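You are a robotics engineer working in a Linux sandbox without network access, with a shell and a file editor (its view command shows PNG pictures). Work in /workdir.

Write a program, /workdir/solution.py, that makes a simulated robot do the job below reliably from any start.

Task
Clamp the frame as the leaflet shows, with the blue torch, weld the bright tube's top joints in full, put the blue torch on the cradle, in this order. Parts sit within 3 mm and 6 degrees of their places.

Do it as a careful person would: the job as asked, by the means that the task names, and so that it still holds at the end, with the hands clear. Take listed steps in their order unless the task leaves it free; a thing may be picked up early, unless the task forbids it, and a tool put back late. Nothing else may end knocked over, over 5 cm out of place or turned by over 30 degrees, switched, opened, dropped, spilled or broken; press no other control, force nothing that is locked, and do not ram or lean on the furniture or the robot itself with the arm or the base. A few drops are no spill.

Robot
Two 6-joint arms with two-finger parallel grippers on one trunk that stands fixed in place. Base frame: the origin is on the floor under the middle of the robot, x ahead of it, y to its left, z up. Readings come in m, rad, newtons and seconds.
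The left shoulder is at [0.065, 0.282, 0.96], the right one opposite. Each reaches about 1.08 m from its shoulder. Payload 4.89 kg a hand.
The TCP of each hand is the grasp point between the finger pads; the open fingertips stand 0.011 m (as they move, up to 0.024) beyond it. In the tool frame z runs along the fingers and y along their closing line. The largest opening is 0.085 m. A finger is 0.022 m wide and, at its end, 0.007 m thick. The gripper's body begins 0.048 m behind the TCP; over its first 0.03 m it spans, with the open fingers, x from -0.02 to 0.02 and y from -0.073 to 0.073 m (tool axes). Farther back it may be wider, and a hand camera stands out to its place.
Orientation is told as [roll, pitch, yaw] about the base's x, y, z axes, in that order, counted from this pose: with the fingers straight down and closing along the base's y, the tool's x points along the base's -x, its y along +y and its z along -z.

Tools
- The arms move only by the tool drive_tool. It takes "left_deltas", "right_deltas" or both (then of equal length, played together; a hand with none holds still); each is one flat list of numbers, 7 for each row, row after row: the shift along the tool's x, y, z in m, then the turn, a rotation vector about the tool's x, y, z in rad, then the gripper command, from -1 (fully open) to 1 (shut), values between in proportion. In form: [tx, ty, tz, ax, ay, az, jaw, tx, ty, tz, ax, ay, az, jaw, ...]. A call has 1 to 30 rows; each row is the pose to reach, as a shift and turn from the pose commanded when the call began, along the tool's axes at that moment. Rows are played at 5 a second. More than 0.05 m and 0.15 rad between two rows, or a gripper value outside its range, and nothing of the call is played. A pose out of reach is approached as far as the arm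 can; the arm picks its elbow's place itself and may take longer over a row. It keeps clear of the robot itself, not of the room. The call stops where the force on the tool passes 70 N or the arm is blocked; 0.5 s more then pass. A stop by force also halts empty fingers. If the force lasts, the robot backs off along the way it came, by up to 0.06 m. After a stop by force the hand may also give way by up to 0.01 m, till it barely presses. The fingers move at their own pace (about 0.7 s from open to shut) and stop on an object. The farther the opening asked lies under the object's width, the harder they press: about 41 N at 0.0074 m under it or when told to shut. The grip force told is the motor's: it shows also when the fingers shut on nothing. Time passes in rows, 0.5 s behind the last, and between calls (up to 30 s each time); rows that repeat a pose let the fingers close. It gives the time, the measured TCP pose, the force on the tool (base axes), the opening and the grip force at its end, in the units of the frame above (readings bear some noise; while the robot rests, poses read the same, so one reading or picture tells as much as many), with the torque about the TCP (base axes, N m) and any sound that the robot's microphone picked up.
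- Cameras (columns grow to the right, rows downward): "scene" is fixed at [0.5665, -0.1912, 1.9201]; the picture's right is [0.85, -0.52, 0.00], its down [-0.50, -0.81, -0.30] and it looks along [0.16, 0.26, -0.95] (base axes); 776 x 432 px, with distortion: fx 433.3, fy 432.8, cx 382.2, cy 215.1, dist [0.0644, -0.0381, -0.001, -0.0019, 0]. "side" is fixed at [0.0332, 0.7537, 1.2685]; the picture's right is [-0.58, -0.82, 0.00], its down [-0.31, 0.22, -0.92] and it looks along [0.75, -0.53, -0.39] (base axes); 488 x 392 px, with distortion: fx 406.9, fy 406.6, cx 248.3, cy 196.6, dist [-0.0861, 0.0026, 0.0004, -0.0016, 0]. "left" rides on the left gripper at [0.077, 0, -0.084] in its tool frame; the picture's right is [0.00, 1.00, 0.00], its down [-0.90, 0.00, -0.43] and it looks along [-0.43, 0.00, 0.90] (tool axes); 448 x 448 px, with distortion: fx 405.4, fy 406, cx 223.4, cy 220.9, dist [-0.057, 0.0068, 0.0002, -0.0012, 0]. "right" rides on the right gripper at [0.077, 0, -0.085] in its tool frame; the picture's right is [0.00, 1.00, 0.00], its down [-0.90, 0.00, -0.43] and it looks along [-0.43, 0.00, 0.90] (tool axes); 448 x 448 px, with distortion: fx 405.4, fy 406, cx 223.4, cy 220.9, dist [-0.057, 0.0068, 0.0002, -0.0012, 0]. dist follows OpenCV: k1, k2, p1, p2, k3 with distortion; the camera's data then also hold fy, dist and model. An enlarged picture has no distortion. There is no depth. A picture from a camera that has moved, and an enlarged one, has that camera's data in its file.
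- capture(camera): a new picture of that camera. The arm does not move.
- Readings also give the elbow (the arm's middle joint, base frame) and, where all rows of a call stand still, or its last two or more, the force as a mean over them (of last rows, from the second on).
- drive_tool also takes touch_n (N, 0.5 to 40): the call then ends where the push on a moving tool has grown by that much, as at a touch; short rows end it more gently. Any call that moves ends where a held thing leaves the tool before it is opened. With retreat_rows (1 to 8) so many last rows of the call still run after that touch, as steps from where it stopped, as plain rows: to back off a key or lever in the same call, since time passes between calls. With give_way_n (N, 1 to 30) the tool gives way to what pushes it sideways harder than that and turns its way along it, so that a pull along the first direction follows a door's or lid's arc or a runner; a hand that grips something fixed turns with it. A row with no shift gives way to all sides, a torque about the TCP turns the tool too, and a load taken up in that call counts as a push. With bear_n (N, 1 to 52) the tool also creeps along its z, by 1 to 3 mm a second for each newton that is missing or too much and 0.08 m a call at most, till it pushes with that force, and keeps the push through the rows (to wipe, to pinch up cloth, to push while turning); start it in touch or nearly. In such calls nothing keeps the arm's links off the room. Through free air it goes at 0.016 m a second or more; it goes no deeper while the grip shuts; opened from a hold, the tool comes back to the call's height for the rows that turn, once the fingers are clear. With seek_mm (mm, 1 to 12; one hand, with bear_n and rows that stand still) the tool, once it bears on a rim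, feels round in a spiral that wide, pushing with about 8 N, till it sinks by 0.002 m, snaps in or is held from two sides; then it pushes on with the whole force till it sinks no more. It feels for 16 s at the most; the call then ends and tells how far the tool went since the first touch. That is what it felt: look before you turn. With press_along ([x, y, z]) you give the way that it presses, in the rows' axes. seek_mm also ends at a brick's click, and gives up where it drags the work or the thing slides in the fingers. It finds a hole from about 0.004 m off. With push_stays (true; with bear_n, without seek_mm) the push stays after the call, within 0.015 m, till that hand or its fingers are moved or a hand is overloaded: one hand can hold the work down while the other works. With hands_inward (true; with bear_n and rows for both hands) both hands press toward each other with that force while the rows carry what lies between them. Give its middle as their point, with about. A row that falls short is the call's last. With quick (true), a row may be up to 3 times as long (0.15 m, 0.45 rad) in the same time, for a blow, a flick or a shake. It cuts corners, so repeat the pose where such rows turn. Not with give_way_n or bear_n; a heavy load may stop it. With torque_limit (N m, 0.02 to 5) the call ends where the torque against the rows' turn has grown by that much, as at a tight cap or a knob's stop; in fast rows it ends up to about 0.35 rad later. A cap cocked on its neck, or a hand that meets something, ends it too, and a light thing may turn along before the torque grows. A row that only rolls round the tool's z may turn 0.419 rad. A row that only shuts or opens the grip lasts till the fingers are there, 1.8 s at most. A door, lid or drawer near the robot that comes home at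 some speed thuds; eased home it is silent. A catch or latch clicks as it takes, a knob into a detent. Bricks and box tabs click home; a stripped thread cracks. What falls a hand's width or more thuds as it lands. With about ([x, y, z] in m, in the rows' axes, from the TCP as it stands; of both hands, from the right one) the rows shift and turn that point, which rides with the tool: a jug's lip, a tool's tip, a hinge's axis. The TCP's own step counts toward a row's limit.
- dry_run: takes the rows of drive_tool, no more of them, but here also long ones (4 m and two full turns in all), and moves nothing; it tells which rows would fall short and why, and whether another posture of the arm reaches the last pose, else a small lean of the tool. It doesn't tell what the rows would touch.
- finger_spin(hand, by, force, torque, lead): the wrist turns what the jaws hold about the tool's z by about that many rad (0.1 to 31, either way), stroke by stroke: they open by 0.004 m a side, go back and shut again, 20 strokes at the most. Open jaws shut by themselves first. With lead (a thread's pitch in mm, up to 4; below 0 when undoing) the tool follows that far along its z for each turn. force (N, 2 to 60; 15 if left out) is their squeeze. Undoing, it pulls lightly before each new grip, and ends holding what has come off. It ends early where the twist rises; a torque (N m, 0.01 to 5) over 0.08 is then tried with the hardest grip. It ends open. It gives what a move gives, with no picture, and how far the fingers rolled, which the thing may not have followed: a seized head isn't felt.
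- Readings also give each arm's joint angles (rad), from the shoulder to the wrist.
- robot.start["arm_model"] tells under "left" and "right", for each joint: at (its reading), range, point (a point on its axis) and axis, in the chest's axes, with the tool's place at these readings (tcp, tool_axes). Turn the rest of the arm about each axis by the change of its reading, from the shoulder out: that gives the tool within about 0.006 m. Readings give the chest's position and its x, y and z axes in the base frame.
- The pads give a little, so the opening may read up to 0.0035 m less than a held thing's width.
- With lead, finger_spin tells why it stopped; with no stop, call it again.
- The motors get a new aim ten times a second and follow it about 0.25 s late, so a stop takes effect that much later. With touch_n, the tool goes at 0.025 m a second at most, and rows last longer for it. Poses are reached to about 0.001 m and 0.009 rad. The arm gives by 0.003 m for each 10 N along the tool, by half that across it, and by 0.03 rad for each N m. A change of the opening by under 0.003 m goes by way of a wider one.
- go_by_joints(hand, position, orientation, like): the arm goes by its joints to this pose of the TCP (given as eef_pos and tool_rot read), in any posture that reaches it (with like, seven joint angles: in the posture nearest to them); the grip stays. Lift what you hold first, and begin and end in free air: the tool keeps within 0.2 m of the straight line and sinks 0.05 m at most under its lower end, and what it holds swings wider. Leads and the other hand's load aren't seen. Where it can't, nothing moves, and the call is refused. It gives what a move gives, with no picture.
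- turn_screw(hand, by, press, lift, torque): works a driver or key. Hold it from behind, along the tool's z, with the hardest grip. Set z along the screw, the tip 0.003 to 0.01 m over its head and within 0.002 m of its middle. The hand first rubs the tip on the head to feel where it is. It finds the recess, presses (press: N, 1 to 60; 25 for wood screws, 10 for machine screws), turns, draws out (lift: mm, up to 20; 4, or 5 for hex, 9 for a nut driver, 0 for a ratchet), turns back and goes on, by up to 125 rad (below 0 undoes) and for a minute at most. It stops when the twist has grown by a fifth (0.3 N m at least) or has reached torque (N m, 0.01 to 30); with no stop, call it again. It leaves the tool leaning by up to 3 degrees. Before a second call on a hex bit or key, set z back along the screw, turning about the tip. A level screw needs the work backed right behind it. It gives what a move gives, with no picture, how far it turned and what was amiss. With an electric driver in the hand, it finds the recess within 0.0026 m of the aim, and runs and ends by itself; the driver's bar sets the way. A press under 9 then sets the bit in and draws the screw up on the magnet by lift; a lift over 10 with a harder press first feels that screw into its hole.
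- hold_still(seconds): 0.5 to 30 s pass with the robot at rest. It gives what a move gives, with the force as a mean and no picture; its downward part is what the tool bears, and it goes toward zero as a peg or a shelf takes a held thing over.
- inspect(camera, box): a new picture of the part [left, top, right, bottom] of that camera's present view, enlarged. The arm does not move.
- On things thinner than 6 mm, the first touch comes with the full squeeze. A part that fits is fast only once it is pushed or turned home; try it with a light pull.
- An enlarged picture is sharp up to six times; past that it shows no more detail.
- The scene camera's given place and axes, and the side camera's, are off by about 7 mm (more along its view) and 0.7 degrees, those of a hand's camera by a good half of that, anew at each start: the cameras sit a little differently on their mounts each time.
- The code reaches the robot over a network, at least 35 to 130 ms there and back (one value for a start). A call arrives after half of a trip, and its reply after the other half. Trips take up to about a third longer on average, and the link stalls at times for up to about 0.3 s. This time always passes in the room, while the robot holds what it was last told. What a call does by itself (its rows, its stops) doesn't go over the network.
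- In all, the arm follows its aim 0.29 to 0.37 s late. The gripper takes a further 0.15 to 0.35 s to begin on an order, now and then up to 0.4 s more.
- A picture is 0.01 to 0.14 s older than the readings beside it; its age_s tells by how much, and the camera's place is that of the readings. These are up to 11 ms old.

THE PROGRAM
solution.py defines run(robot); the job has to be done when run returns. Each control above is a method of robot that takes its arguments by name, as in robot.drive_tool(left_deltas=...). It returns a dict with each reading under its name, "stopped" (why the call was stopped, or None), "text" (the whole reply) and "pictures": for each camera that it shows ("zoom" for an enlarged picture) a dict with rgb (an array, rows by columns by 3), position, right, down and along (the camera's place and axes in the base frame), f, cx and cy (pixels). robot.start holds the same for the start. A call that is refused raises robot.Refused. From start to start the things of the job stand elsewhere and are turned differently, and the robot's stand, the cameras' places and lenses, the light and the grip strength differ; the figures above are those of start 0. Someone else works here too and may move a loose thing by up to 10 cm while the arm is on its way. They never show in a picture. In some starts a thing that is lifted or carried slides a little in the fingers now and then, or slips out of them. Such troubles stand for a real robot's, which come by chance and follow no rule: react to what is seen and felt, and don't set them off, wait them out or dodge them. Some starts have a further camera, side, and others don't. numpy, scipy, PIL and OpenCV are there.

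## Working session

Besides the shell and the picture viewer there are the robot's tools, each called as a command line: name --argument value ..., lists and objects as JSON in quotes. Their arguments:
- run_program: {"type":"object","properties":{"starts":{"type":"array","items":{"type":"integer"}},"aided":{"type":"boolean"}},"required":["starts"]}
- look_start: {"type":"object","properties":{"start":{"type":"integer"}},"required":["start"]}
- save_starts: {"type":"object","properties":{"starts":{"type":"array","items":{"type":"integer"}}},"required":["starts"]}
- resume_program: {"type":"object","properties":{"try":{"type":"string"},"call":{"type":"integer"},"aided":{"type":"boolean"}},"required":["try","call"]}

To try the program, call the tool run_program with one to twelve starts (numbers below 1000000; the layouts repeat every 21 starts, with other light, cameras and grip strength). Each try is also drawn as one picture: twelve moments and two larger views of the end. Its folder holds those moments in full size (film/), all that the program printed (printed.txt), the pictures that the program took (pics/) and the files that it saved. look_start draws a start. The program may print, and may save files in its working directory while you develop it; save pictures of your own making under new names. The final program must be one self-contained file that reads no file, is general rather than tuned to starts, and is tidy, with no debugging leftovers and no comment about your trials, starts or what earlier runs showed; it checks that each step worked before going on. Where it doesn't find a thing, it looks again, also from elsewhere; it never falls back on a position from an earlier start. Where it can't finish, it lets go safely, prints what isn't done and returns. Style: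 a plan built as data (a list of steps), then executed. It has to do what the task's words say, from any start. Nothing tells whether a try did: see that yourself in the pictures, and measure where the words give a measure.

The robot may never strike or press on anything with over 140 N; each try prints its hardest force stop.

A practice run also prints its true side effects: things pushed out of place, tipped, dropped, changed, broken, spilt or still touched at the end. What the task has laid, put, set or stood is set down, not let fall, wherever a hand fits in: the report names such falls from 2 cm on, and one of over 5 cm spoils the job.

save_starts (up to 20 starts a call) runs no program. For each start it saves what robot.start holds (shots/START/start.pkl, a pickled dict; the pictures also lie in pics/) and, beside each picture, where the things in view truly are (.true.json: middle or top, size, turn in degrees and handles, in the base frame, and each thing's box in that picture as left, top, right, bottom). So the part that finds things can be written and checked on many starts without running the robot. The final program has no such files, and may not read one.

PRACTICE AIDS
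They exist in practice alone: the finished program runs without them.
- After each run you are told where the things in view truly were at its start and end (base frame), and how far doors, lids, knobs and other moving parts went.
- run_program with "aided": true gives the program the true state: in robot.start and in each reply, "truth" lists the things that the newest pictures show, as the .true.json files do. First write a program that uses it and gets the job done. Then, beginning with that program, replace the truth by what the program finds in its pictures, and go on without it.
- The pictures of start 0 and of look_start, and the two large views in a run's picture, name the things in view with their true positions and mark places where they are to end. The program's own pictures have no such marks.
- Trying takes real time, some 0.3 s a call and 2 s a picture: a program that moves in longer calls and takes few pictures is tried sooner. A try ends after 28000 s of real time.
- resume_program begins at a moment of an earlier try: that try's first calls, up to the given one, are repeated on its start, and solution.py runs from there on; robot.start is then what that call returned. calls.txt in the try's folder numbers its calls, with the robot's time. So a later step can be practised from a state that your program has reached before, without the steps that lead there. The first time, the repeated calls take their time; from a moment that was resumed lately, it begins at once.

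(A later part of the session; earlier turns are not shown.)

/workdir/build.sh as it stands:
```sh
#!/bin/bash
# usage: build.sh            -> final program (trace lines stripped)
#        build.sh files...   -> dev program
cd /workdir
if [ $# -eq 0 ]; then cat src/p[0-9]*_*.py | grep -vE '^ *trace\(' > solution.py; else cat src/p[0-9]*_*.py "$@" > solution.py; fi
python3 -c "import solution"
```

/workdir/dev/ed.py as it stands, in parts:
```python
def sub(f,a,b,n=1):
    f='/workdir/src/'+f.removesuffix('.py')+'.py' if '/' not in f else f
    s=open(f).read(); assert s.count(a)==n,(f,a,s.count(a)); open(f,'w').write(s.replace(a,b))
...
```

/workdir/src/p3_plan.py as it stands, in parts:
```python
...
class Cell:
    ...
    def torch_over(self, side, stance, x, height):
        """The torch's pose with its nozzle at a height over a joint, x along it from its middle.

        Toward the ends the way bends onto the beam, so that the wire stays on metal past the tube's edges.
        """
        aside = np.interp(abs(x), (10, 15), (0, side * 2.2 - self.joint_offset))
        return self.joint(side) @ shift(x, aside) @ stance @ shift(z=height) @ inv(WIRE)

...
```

```bash
cd /workdir && cat src/p2_things.py && cat dev/t_beads.py && cat dev/main.py && cat dev/exp.py
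```

```text
# ------------------------------------------------------------------------------------------ things

HANDS = ("left", "right")
SIDE = {"left": 1, "right": -1}
OTHER = {"left": "right", "right": "left"}
FULL_OPENING = 85.0
SQUARE, SLIGHT, STEEP = (0,), (4, -4, 8, -8), (14, -14, 22, -22, 30, -30)      # skews of the pads to a part's sides

# A hue is told by how far one colour channel stands above another.
GREY, YELLOW, RED, BLUE, COPPER = np.array([(0, 0, 0), (0, 1, -1), (1, -1, 0), (-1, 0, 1), (1, 0, -1)], np.float32)


def fingertip(opening):
    """How far the fingertips stand beyond the TCP."""
    return np.sqrt(57 ** 2 - (opening / 2 - 6) ** 2) - 31.5


def hand_boxes(narrow, wide=None):
    """The room that a hand takes while its fingers go between two openings; the fingers come first."""
    wide = narrow if wide is None else wide
    tip, back, inner, outer = fingertip(narrow), fingertip(wide), narrow / 2, wide / 2
    fingers = [box(-half, half, side * inner, side * (outer + thick), back - top, tip - bottom)
               for half, thick, top, bottom in ((11, 7, 38, 0), (11, 13, 40, 5.5), (15, 34, 60, 36))
               for side in (-1, 1)]
    body = [box(-20, 20, -43, 43, -100, -40), box(-17, 17, -outer - 36, outer + 36, -62, back - 56),
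            box(-20, 20, -73, 73, -98, -56), box(-42, 42, -28, 28, -200, -97), box(-28, 28, -42, 42, -200, -97),
            box(-60, -30, -20, 20, -126, -79), box(59, 101, -19, 19, -119, -77), box(30, 80, -19, 19, -130, -97),
            box(-48, 48, -48, 48, -295, -190)]
    return np.array(fingers + body)


HAND_BOXES = len(hand_boxes(0))


class Kind:
    """A sort of loose part: its looks, its room, the ways to hold it and the ways it lies."""

    def __init__(self, name, shape, boxes, grasps, rests, symmetries, entry, axis=0):
        self.name, self.shape, self.boxes = name, shape, np.array(boxes)
        self.rests, self.symmetries = rests, symmetries
        self.entry = entry      # a height over its place at which it is still clear of the fixture
        self.pivot = shift(z=axis)      # on the line along x about which the pads can rock it
        self.outer = box(*np.c_[shape.corners.min(0), shape.corners.max(0)].ravel())
        self.ranges = 170 + 1.2 * shape.radius + np.array([0, 50, 120])     # good distances for a camera
        grasps = [(pose, width, cost) for pose, width, cost in grasps
                  if clearance((pose @ hand_boxes(width + 4))[None], self.boxes)[0] > 1.2]
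        self.grasps, self.widths, self.costs = map(np.array, zip(*grasps))

    def upright(self, pose):
        return max((pose @ symmetry for symmetry in self.symmetries), key=lambda option: option[2, 2])

    def rocked(self, pose, skew):
        """The pose in which pads leave a part when they close on it at a skew."""
        return shift(z=min(abs(skew) / 4, 2)) @ pose @ self.pivot @ turn("x", skew) @ inv(self.pivot)

    def skew_costs(self, skew):
        """The added cost of each grasp; at a steep skew only a thin wall comes square in the pads."""
        return np.where((self.widths < 10) | (skew not in STEEP), np.sqrt(abs(skew) / 2.5), np.inf)


def pinches(width, centre, closing, depths, cost):
    """Grasps from all round the closing axis, with the fingertips some way past a centre."""
    return [(shift(*centre) @ closing @ turn("y", lean) @ turn("z", flip) @ shift(z=depth - fingertip(width)),
             width, cost + 0.12 * (depths[0] - depth))
            for lean in range(0, 360, 10) for flip in (0, 180) for depth in depths]


def make_nest():
    """The nest's origin is between its pins under its floor, with x toward its closed end."""
    wall = [(13.1, 6), (18.1, 6), (18.1, 20), (15.8, 20), (13.1, 16)]
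    pieces = [prism(2, 0, 6, list(itertools.product((-19.8, 25.7), (-18.1, 18.1)))),
              prism(0, -19.8, 25.7, wall), prism(0, -19.8, 25.7, [(-y, z) for y, z in wall]),
              prism(1, -13.1, 13.1, [(y + 7.6, z) for y, z in wall])]
    boxes = [box(-19.8, 25.7, -18.1, 18.1, 0, 6), box(20.7, 25.7, -18.1, 18.1, 0, 20),
             box(-17.4, 17.4, -4.9, 4.9, -11, 0)]
    boxes += [box(-19.8, 25.7, side * 13.1, side * 18.1, 0, 20) for side in (-1, 1)]
    across, lengthwise = np.eye(4), turn("z", 90)
    grasps = pinches(45.5, (3, 0, 7), lengthwise, (9, 5.5), 3.0)
    for x, cost in ((3, 0), (-7, 0.7), (13, 0.7), (-14, 2.5), (20, 2.5)):
        grasps += pinches(36.2, (x, 0, 10), across, (7, 4, 1, -2), cost)
    for side in (-1, 1):
        grasps += pinches(5.0, (0, side * 15.6, 15), across, (6.5, 4.5, 2.5), 3.0)
        grasps += pinches(20.0, (3, side * 11, 10), turn("x", 90), (4, 1), 1.5)
    rests = [shift(z=11), shift(z=25.7) @ turn("y", 90)] + [shift(z=18.1) @ turn("x", a) for a in (90, -90)]
    return Kind("nest", Shape(pieces, [YELLOW] * 4, 25), boxes, grasps, rests, [np.eye(4)], 16, 10)


def make_bar(name, length, entry):
    """A square tube with its origin in its middle and x along it."""
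    offsets = [x for x in (0, 12, 22, 32, 48, 64, 80) if x < length / 2 - 12]
    grasps = [grasp for x in offsets + [-x for x in offsets[1:]]
              for grasp in pinches(25.0, (x, 0, 0), np.eye(4), (7, 4, 1, -2), (x / 30) ** 2) if grasp[0][2, 2] < 0]
    symmetries = [turn("z", yaw) @ turn("x", roll) for yaw in (0, 180) for roll in (0, 90, 180, 270)]
    return Kind(name, Shape([prism(0, -length / 2, length / 2, rounded(24.7, 24.7, 3.3))], [GREY], 53, 2.0),
                [box(-length / 2, length / 2, -12.5, 12.5, -12.5, 12.5)], grasps,
                [shift(z=12.5)], symmetries, entry)


NEST, BEAM, TUBE = make_nest(), make_bar("beam", 190, 18), make_bar("tube", 123, 27)
NEST_PINS = [cone((x, 0, 0), (x, 0, -11), 4.9, 4.9) for x in (-12.5, 12.5)]

# The fixture and its surroundings, in the bench frame.
TABLE_Z, TABLE_FRONT = -32.0, -225.0
HOLES = np.array([(x, y, 0) for x in (-87.5, -62.5, 62.5, 87.5) for y in (-75, -25, 25, 75)], float)
TUBE_X, TOP_FACE_Z = 25.0, 31.0
TABLE = box(TABLE_FRONT, 600, -750, 750, -80, TABLE_Z)
PLATE = box(-112, 112, -170, 170, TABLE_Z, 0)
RACK = box(-191, -147, -175, 175, TABLE_Z, -20)
EARTH_LEAD = [(142, -115, 2), (190, -115, -22), (245, -190, -26), (265, -260, -26), (330, -295, 0)]
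FITTINGS = np.array(
    [box(x - 7, x + 7, y - 7, y + 7, 0, 6) for x in (-91, 91) for y in (-147, 147)]
    + [box(TUBE_X - 18, TUBE_X + 18, y - 6, y + 6, 0, 20) for y in (-40, 40)]
    + [box(92, 144, -127, -103, -2, 10)] + [rod(a, b, 8) for a, b in zip(EARTH_LEAD, EARTH_LEAD[1:])])
BACKDROP = np.array([box(280, 500, -240, 60, TABLE_Z, 200), box(290, 600, -490, -240, TABLE_Z, 260)])
LEAFLET_WIDTH = 420.0
LEAFLET = np.array([turn("y", 27) @ box(-6, 200, -LEAFLET_WIDTH / 2 - 30, LEAFLET_WIDTH / 2 + 30, -5, 340)])
TORCH_LEAD = np.array([box(55, 130, -700, -500, TABLE_Z, 75), box(130, 360, -720, -370, TABLE_Z, 40)])

# A toggle clamp. A lever's frame has its origin in the pivot and z along the handle.
CLAMP_X, LEVER_OPEN, LEVER_SHUT = -28.0, 62.0, 2.0      # the lever's lean from upright
LEVER_HANDLE, LEVER_OPENING = np.array([0, 0, 94.0]), 40.0
LEVER_GRASPS = np.array([shift(z=102) @ turn("z", closing) @ turn("y", 180 + tilt)
                         for closing in range(0, 360, 90) for tilt in range(-60, 61, 15)])


def lever_pose(side, lean):
    return shift(CLAMP_X, side * 149, 27) @ turn("z", 90 - 90 * side) @ turn("x", -lean)


def clamp_boxes(side, lean):
    """Boxes of a clamp in the bench frame; the lever's handle comes last."""
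    mount = shift(CLAMP_X) @ turn("z", 90 - 90 * side)
    lowered = 80 * (LEVER_OPEN - lean) / (LEVER_OPEN - LEVER_SHUT)
    arm = mount @ shift(0, 127, 53) @ turn("x", 10 + lowered)
    return np.array([mount @ box(-22, 22, 113, 164, 0, 10), mount @ box(-14, 14, 117, 161, 0, 35),
                     mount @ box(-12, 12, 117, 137, 35, 63), arm @ box(-9, 9, -8, 8, 0, 70),
                     arm @ box(-8, 8, -24, 26, 44, 60), lever_pose(side, lean) @ box(-13, 13, -20, 9, 0, 62),
                     lever_pose(side, lean) @ box(-7, 7, -10, 10, 62, 119)])


# The torch. Its frame lies on the handle's axis, with x toward the nozzle and z toward the trigger.
NOZZLE = shift(148.5, 0, -62.2) @ turn("y", -35)        # at the nozzle's tip, with z up its axis
WIRE = NOZZLE @ shift(0.3)
TRIGGER = np.array([30.0, 0, 26])       # the middle of its top
CRADLE = np.array([box(-106, 65, -30, 30, -91, -85)]       # in the frame of the torch that lies on it
                  + [box(x - 6, x + 6, -half, half, low, high) for x in (39, -80)
                     for half, low, high in ((24, -85, -18), (31, -18, 11))])


def make_torch():
    handle = np.concatenate([prism(0, x, x, rounded(size, size, size / 3.1, 4))
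                             for x, size in ((-94.3, 25.5), (-86.5, 32.3), (45, 32.3), (54.8, 22))])
    trigger = np.concatenate([prism(2, z, z, np.add(rounded(29.1 - less, 16 - less, 3), (TRIGGER[0], 0)))
                              for z, less in ((17, 5.4), (19.7, 0), (25.2, 0), (26.7, 3))])
    nozzle = apply(NOZZLE, np.concatenate([cone((0, 0, 0), (0, 0, 16), 5.6, 8.2, 16),
                                           cone((0, 0, 16), (0, 0, 42), 8.2, 8.2, 16)]))
    bend = [(54, 0, 0), (92, 0, 0), (111, 0, -10), apply(NOZZLE, (0, 0, 42))]
    plain = [cone(a, b, 6, 6) for a, b in zip(bend, bend[1:])] + [cone((-137, 0, 0), (-94, 0, 0), 7, 11)]
    boxes = [box(-95, 55, -16.5, 16.5, -16.5, 16.5), box(15, 45, -8, 8, 16.5, 26), box(-137, -95, -11, 11, -11, 11),
             box(55, 103, -6, 6, -6, 6), NOZZLE @ box(-8, 8, -8, 8, 0, 72)]
    grasps = [grasp for x in (-10, -20, -30, -40) for grasp in pinches(34.0, (x, 0, 0), np.eye(4), (13,), -x / 20)
              if grasp[0][0, 2] > 0.1 and grasp[0][2, 2] < -0.6]       # from behind, which leaves the trigger free
    shape = Shape([handle, trigger, nozzle, *plain], [BLUE, RED, COPPER], 120)
    return Kind("torch", shape, boxes, grasps, [], [np.eye(4)], 32)


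TORCH = make_torch()
HANDLE_MIDDLE, CRADLE_HEIGHT = np.array([-20.0, 0, 0]), TABLE_Z + 91
NOZZLE_CORNERS = apply(NOZZLE @ box(-8, 8, -8, 8, 0, 42), CORNERS)
JOINT_Y, JOINT_HALF = 62.0, 12.5
"usage: t_beads.py runprefix [skip] [count]: last bead view of each joint in each start"
exec(open('dev/dv.py').read())
import re
ims=[]
dirs=sorted(glob.glob(f'runs/{sys.argv[1]}_start*'),key=lambda d:int(d.split('start')[1]))
a=int(sys.argv[2]) if len(sys.argv)>2 else 0; b=int(sys.argv[3]) if len(sys.argv)>3 else 99
for d in dirs[a:a+b]:
    try: T=open(d+'/trace.txt').read()
    except FileNotFoundError: continue
    last={int(s):int(n) for s,n in re.findall(r'^  bead (-?1) .* (\d+)$',T,re.M)}
    if not last: continue
    L=pickle.load(open(d+'/log.pkl','rb'))
    for side in (1,-1):
        if side not in last: ims.append(np.zeros((192,384,3),np.uint8)); continue
        e=L[last[side]]; e['rgb']=cv2.imdecode(e['rgb'],1); v=View(e,e['pose'],e['body'])
        ch=Chart([v],e['bench']@shift(TUBE_X,side*JOINT_Y,TOP_FACE_Z+.5),(-24,24),(-12,12),0.125)
        im=big(ch.image,1,.8)
        for x in (-12.5,12.5): cv2.line(im,(int(192+8*x),5),(int(192+8*x),45),(0,0,255))
        cv2.line(im,(0,96),(30,96),(0,0,255)); cv2.line(im,(354,96),(384,96),(0,0,255))
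        cv2.putText(im,f"{d.split('_')[1]} {last[side]} side {side}",(4,186),0,.45,(0,255,255),1); ims.append(im)
cv2.imwrite('m1.png',grid(ims,4))


import base64, copy
STATES = {}
KINDS = {k.name: k for k in STOCK}
def snapshot(job):
    c = job.cell; P = lambda p: p and (p.kind.name, p.pose, p.doubt)
    return dict(shoulders=c.shoulders, bench=c.bench, leaflet=c.leaflet, levers=dict(c.levers), cradle=c.cradle, loose=[P(p) for p in c.loose], fitted=[P(p) for p in c.fitted],
                loads={h: P(p) for h, p in job.loads.items()}, aims=dict(job.arms.aims), sags=dict(job.arms.sags), clicks=job.arms.clicks, asked=dict(job.arms.asked), mounts=dict(job.cameras.mounts),
                lenses={n: dict(f=l["f"], cx=l["cx"], cy=l["cy"], rgb=np.zeros(np.shape(l["rgb"])[:2] + (0,))) for n, l in job.cameras.lenses.items()},
                readings={k: v for k, v in job.arms.readings.items() if k not in ("pictures", "truth")}, offset=c.joint_offset, extra={k: copy.deepcopy(v) for k, v in vars(job).items() if k not in ("arms", "cameras", "cell", "loads")})
def restore(cls, robot, S):
    job = cls.__new__(cls); P = lambda p: p and Part(KINDS[p[0]], p[1], p[2])
    job.arms = a = Arms.__new__(Arms); a.robot, a.readings, a.aims, a.asked = robot, S["readings"], S["aims"], S["asked"]
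    a.paces = dict.fromkeys(HANDS, 0.0); a.clicks = S.get("clicks", 0); job.passes = {1: 0, -1: 0}; a.sags = S.get("sags") or {h: np.eye(4) for h in HANDS}
    job.cameras = k = Cameras.__new__(Cameras); k.robot, k.arms, k.lenses, k.mounts = robot, a, S["lenses"], S["mounts"]
    job.cell = c = Cell(S["shoulders"]); c.bench, c.leaflet, c.levers, c.cradle = (S[n] for n in ("bench", "leaflet", "levers", "cradle"))
    c.loose, c.fitted = [P(p) for p in S["loose"]], [P(p) for p in S["fitted"]]; job.loads = {h: P(p) for h, p in S["loads"].items()}
    if "torch" in S: c.cradle = c.bench @ shift(80, -370, 59) @ turn("z", 90); c.loose.append(Part(TORCH, c.cradle, 1.0))
    c.joint_offset = S.get("offset", 0.0); vars(job).update(S["extra"]); return job
def mark(job, n, tag):
    STATES[n] = dict(snapshot(job), calls=job.arms.robot.calls); TAG[0] = tag; trace("==", n, tag, "call", job.arms.robot.calls, "view", len(LOG), job.arms.robot.t)
JOB = [c for c in list(globals().values()) if isinstance(c, type) and issubclass(c, Mover)][-1]
def run(robot):
    spy = Spy(robot); t0 = time.time(); first = 0
    if "RESUMES" in globals():
        first, S = pickle.loads(base64.b64decode(min(RESUMES, key=lambda r: abs(r[0] - robot.start["t"]))[1])); job = restore(JOB, spy, S); spy.calls = S.get("calls", 0)
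    else: job = JOB(spy)
    try:
        if "experiment" in globals(): experiment(job)
        else:
          for number, step in list(enumerate(PLAN))[first:globals().get("LAST_STEP")]:
            STATES[number] = dict(snapshot(job), calls=spy.calls); TAG[0] = step[0]
            trace("== %d %s   call %d view %d t %.0f real %.0f" % (number, step[0], spy.calls, len(LOG), spy.t, time.time() - t0))
            if not carry_out(job, *step): print("NOT DONE"); break
          else: STATES[number + 1] = dict(snapshot(job), calls=spy.calls); print("== end   call %d t %.0f real %.0f" % (spy.calls, spy.t, time.time() - t0))
    except Exception:
        trace(traceback.format_exc()); builtins.print(traceback.format_exc()[-300:])
    save_log(); pickle.dump(STATES, open("states.pkl", "wb"))


def experiment(job):
    for step in PLAN[:13]:
        if not carry_out(job, *step): return
    cell = job.cell; hand = job.holder()
    def test(side, x0, y0, slope, tilt, yaws, half=15):
        STANCES[:] = [(0, turn("z", yaw) @ turn("y", tilt)) for yaw in yaws]
        cell.joint = lambda s: cell.bench @ shift(x0, y0, TOP_FACE_Z)
        cell.torch_over = lambda s, stance, x, h: cell.joint(s) @ shift(x, slope * x) @ stance @ shift(z=h) @ inv(WIRE)
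        if cell.weld_way(hand, job.loads[hand].pose, side)[1] is None: return print("unreachable", x0, y0, tilt)
        job.passes[side] = 0
        try:
            job.lay_bead(hand, side, -half, half); job.see_joint(hand, side); print("TEST", x0, y0, tilt, len(LOG) - 1)
        except Setback as s: print(s)
    test(-1, 57, -62.0, 0.23, -8, (90, 75))
    test(1, 22, 88.0, 0.23, 0, (75, 60, 90, 45))
    test(1, 62, 88.0, 0.23, -15, (90, 75))
    test(1, 57, 62.0, -0.23, -8, (75, 90, 60))
    test(-1, 22, -88.0, -0.23, 0, (75, 60, 90))
    test(-1, 25, -75.0, 0, -8, (90,), 6)
    test(-1, 50, -75.0, 0, -8, (90,), 6)
```

```bash
cd /workdir && timeout 300 python3 dev/t_beads.py 038 && grep -h "  start\|  joints" runs/038_start*/trace.txt | head -60
```

```text
  joints 0.74 [-1.08  0.37  0.16  2.77 -0.1  -0.13] [0.11 0.15 0.48 0.58 0.46 0.16]
  start [-0.11  0.3  -1.14  0.09  0.1   0.05] [ 0.    0.    0.    4.19 -7.25 59.9 ] [0.5 0.  1.9]
  start [-0.28  0.55 -0.63  0.25 -0.11 -0.17] [ 0.  0.  0.  0.  0. 60.] [0.1 0.3 0.2]
  joints 0.87 [ 1.19  0.14  0.14  2.25  0.07 -0.64] [0.15 0.13 0.49 0.55 0.7  0.19]
  start [-0.29  0.61 -0.12 -0.22  0.05  0.24] [ 0.    0.    0.   -7.85 -7.85 89.75] [-0.9  0.5  1.2]
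  start [-1.08 -0.08 -0.62 -0.08  0.23  0.04] [ 0.  0.  0.  0.  0. 75.] [0.1 2.1 0.9]
  joints 0.69 [-0.74  0.28  0.05  0.24  0.42  0.88] [0.17 0.16 0.49 0.59 0.45 0.16]
  start [-0.18 -0.72 -0.76 -0.25  0.27 -0.04] [ 0.    0.    0.    5.24 -6.82 74.87] [0.6 1.  1.1]
  start [-0.54  0.32 -0.94 -0.01 -0.03  0.08] [ 0.  0.  0.  0.  0. 75.] [-0.1  0.7  1.6]
  joints 0.73 [ 0.4   0.55  0.03  1.75 -1.33  0.13] [0.1  0.15 0.48 0.57 0.47 0.17]
  start [-0.45 -0.31 -0.5  -0.13  0.07 -0.08] [ 0.    0.    0.    5.24 -6.82 74.87] [-0.2 -0.2  0.3]
  start [ 0.02 -0.33 -0.75 -0.18  0.01  0.09] [ 0.  0.  0.  0.  0. 75.] [1.1 1.  0.4]
  joints 0.88 [ 0.25  0.38  0.08  1.02  0.87 -0.32] [0.16 0.14 0.49 0.54 0.55 0.17]
  start [-0.31  0.3  -0.11 -0.05  0.1  -0.04] [ 0.    0.    0.    4.19 -7.25 59.9 ] [0.3 0.3 0.8]
  start [ 0.19 -0.38 -0.59  0.25  0.02 -0.32] [ 0.  0.  0.  0.  0. 60.] [-0.3  0.2  1.3]
  joints 0.74 [ 0.08  0.46  0.12  2.77 -0.72 -0.2 ] [0.19 0.15 0.49 0.58 0.57 0.18]
  start [-0.6  -0.52 -0.99  0.09  0.21 -0.06] [ 0.    0.    0.    5.24 -6.82 74.87] [1.1 0.  0.4]
  start [-0.24  0.23 -0.43  0.22 -0.   -0.01] [ 0.  0.  0.  0.  0. 75.] [0.7 0.7 1.8]
  joints 0.79 [ 0.71  0.41  0.11  3.85 -0.61  0.07] [0.21 0.15 0.49 0.58 0.37 0.15]
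  start [-0.82 -0.32 -1.04  0.01  0.16 -0.  ] [ 0.    0.    0.    5.24 -6.82 74.87] [0.2 0.3 1.4]
  start [-0.69 -0.29 -1.37 -0.09  0.13  0.15] [ 0.  0.  0.  0.  0. 75.] [1.  0.4 1.8]
  joints 0.85 [ 0.37  0.28  0.21  2.61 -0.24 -0.38] [0.13 0.15 0.48 0.55 0.67 0.21]
  start [-0.48 -0.69 -0.52 -0.11  0.03 -0.03] [ 0.    0.    0.    4.19 -7.25 59.9 ] [-0.4 -0.3 -0.1]
  start [-0.19  0.56 -0.29  0.1   0.2   0.44] [ 0.  0.  0.  0.  0. 60.] [0.1 1.3 0.9]
  joints 0.74 [ 0.42  0.48  0.05  1.49 -0.84  0.27] [0.1  0.14 0.48 0.6  0.47 0.17]
  start [ 0.32  0.45 -0.13  0.26 -0.09  0.3 ] [ 0.    0.    0.    4.19 -7.25 59.9 ] [ 0.6 -0.4 -0.1]
  start [-0.56 -0.32 -0.41 -0.08  0.16 -0.18] [ 0.  0.  0.  0.  0. 60.] [0.2 0.6 0.9]
  joints 0.86 [ 0.02 -0.27  0.05  0.85 -1.23  0.27] [0.1  0.09 0.48 0.46 0.48 0.12]
  start [-0.79  0.56 -0.85  0.14  0.28 -0.15] [ 0.    0.    0.    5.24 -6.82 74.87] [0.  1.2 1.7]
  start [-0.34  1.26 -0.63  0.25 -0.02  0.16] [ 0.    0.    0.    6.28 -6.28 89.84] [-0.8 -0.2  0. ]
  joints 0.86 [-0.76  0.85  0.04  1.63 -1.11  0.1 ] [0.17 0.16 0.49 0.53 0.59 0.2 ]
  start [-0.55 -1.51 -0.14 -0.49  0.02 -0.02] [ 0.    0.    0.    5.24 -6.82 74.87] [-0.2  0.9  1.8]
  start [-1.01  0.2  -0.89  0.05  0.24  0.32] [ 0.  0.  0.  0.  0. 75.] [-0.3  1.4  0.9]
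  joints 0.79 [-0.07 -0.47  0.07 -0.39 -0.48  0.24] [0.18 0.21 0.49 0.62 0.38 0.18]
  start [-1.35  0.27 -0.57 -0.06  0.27 -0.02] [ 0.    0.    0.   -7.85 -7.85 89.75] [ 0.  -0.2  0.9]
  start [ 0.11 -0.7  -1.17  0.18 -0.05 -0.31] [ 0.  0.  0.  0.  0. 75.] [-0.4  2.2  1.3]
```

View /workdir/m1.png

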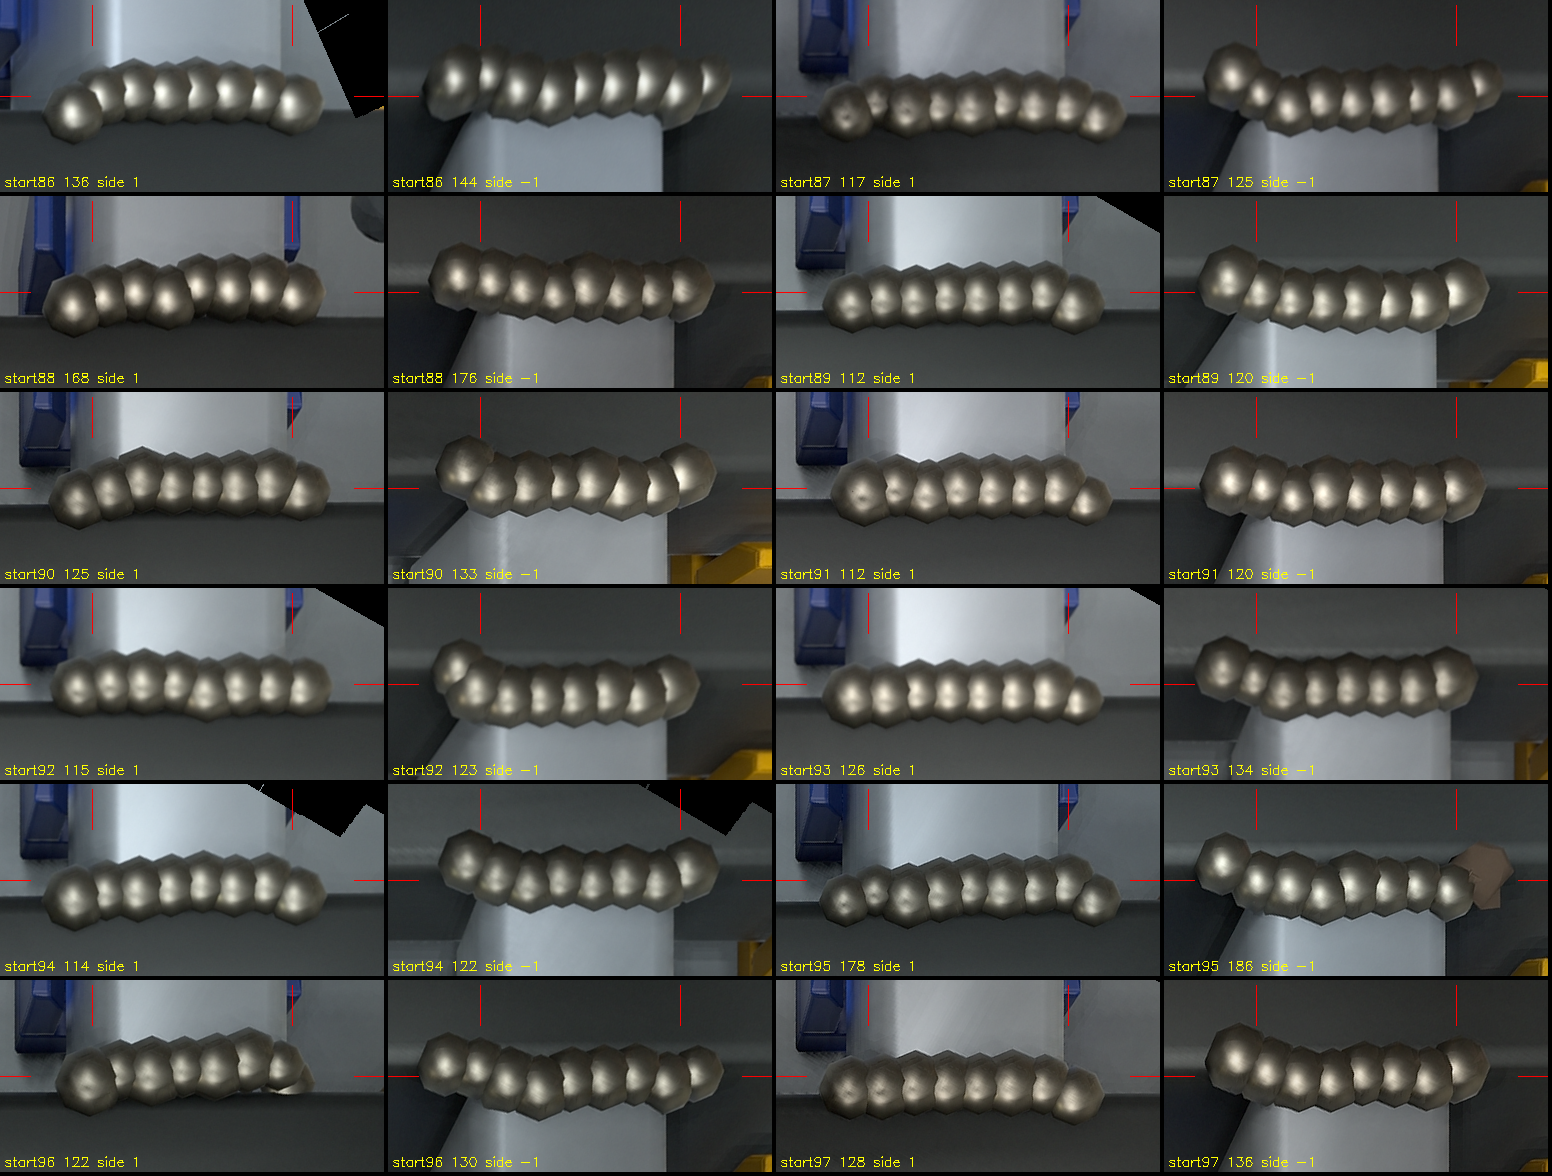

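```bash
cd /workdir && grep -n "def judge_bead" -A42 src/p4_vision.py; cat dev/ed.py; cat dev/log.py
```

```text
432:def judge_bead(view, joint, play):
433-    """The ends of each stretch of a joint that no bead comes within the play of, and whether it is dull brown anywhere.
434-
435-    A sound bead is a little warmer in colour than the steel, a spoilt one much warmer.
436-    """
437-    chart = Chart([view], joint, (-20, 20), (-12, 12), 0.25)
438-    warmth = tint(blur(chart.image, 1.5), COPPER)
439-
440-    def from_seam(more, size):
441-        mask = ndimage.binary_fill_holes(warmth > np.median(warmth) + more)
442-        mask = ndimage.binary_opening(mask, np.ones((size, size)))
443-        return cv2.distanceTransform(np.uint8(~mask), cv2.DIST_L2, 5)[len(mask) // 2] * chart.pitch
444-
445-    to_bead, to_brown = from_seam(0.045, 7), from_seam(0.155, 13)
446-    along = np.arange(len(to_bead)) * chart.pitch - 20
447-    across, rounding = np.abs(along) < JOINT_HALF - 0.7, np.maximum(np.abs(along) - 10, 0) * 0.6
448-    bare = along[across & (to_bead > play + rounding)]
449-    stretches = [(run[0], run[-1]) for run in np.split(bare, 1 + np.nonzero(np.diff(bare) > 8)[0]) if len(run)]
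450-    return stretches, to_brown[across].min() < 2.5
451-
452-
453-def leaflet_foot(chart):
454-    """The pose of the nearest long edge across the chart behind which it gets brighter, and how clear it is."""
455-    rise = cv2.Sobel(blur(np.log(chart.image.mean(2) + 10), 2 / chart.pitch), cv2.CV_32F, 1, 0) / (8 * chart.pitch)
456-    rise = np.clip(rise / 0.012, 0, 1) * cv2.erode(chart.valid.astype(np.uint8), np.ones((9, 9)))
457-    half, options = int(LEAFLET_WIDTH / 2 / chart.pitch), []
458-    for angle in range(-30, 31):
459-        end = half * np.array([-np.sin(np.radians(angle)), np.cos(np.radians(angle))])
460-        line = cv2.line(np.zeros((2 * half + 1,) * 2, np.float32), *np.int32([half - end, half + end]), 1)
461-        clear = cv2.filter2D(rise, -1, line / line.sum(), borderType=cv2.BORDER_CONSTANT)
462-        _, score, _, cell = cv2.minMaxLoc(clear - np.arange(clear.shape[1]) * chart.pitch / 700)
463-        options.append((score, cell, angle, clear[cell[::-1]]))
464-    _, cell, angle, clear = max(options)
465-    return chart.pose @ shift(*np.multiply(cell, chart.pitch)) @ turn("z", angle), clear
def sub(f,a,b,n=1):
    f='/workdir/src/'+f.removesuffix('.py')+'.py' if '/' not in f else f
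    s=open(f).read(); assert s.count(a)==n,(f,a,s.count(a)); open(f,'w').write(s.replace(a,b))
def cut(f,a,b,new=''):
    "replace from the start of a up to (not including) b; b=None: to the end"
    f='/workdir/src/'+f.removesuffix('.py')+'.py' if '/' not in f else f
    s=open(f).read(); assert s.count(a)==1,(f,a,s.count(a)); i=s.index(a); j=len(s) if b is None else s.index(b,i+1); open(f,'w').write(s[:i]+new+s[j:])


import pickle, time, traceback
np.set_printoptions(precision=2, suppress=True, linewidth=200)
import builtins
TRACE = []
def trace(*a): a and TRACE.append(" ".join(str(round(x, 2) if isinstance(x, float) else x) for x in a))
def print(*a): trace(*a); builtins.print(*a)
OFF_AIM = 1.8
LOG = []; TAG = [""]; TRUTH = {}
class Spy:
    "records truth and the time"
    def __init__(s, robot): s.r = robot; s.start = robot.start; s.Refused = robot.Refused; s.truth = robot.start.get("truth"); s.t = 0; s.calls = 0
    def __getattr__(s, name):
        def call(**kw):
            r = getattr(s.r, name)(**kw); s.calls += 1
            if r.get("truth"): s.truth = r["truth"]
            if "t" in r: s.t = r["t"]
            odd = [x for x in r["text"].split("\n") if not x.startswith(("left_", "right_", "t:", "chest")) and "joints allow" not in x and x.strip()]
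            if name != "inspect" and odd and not (len(odd) == 1 and "as much as was asked" in odd[0]): trace("   [%s t=%s]" % (name, s.t), " | ".join(odd)[:400])
            return r
        return call
_view = Mover.view
def view(self, camera, points=None, margin=0.0):
    v = _view(self, camera, points, margin)
    LOG.append(dict(tag=TAG[0], camera=camera, rgb=cv2.imencode(".png", v.image.astype(np.uint8))[1], f=v.focal, cx=v.centre[0] + .5, cy=v.centre[1] + .5, pose=v.pose, body=v.body,
                    truth=self.arms.robot.truth, tools={h: self.arms.tool(h) for h in HANDS}, openings={h: self.arms.opening(h) for h in HANDS}, bench=self.cell.bench, t=self.arms.robot.t,
                    loose=[(p.kind.name, p.pose, p.doubt) for p in self.cell.loose], fitted=[(p.kind.name, p.pose, p.doubt) for p in self.cell.fitted],
                    loads={h: p and (p.kind.name, p.pose) for h, p in self.loads.items()}, points=points, levers=dict(self.cell.levers)))
    v.number = len(LOG) - 1
    return v
Mover.view = view
def save_log(): open("trace.txt", "w").write("\n".join(TRACE) + "\n"); pickle.dump(LOG, open("log.pkl", "wb"))
def true_pose(t):
    T = shift(*np.array(t["centre"]) * 1000)
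    if t["name"] == "yellow nest": return T @ turn("z", t["yaw"] - 90) @ shift(-2.95, 0, -4.5), NEST
    return T @ shift(z=0.5) @ turn("z", t["yaw"]), BEAM if t["name"] == "dark beam" else TUBE
```

```bash
cd /workdir && cp -r src src_ctx11 && python3 - <<'E'
exec(open('dev/ed.py').read())
sub('p3_plan','np.interp(abs(x), (10, 15), (0, side * 2.2 - self.joint_offset))','np.interp(abs(x), (10, 16), (0, side * 3.4 - self.joint_offset))')
E
./build.sh dev/log.py dev/main.py && ls runs/038_start95 runs/038_start95/pics | head -30
```

```text
runs/038_start95:
calls.txt
film
film.png
log.pkl
pics
printed.txt
solution.py
states.pkl
trace.txt

runs/038_start95/pics:
000_left.json
000_left.png
000_right.json
000_right.png
000_scene.json
000_scene.png
000_side.json
000_side.png
004_zoom.json
004_zoom.png
005_zoom.json
005_zoom.png
006_zoom.json
006_zoom.png
007_zoom.json
007_zoom.png
008_zoom.json
008_zoom.png
```

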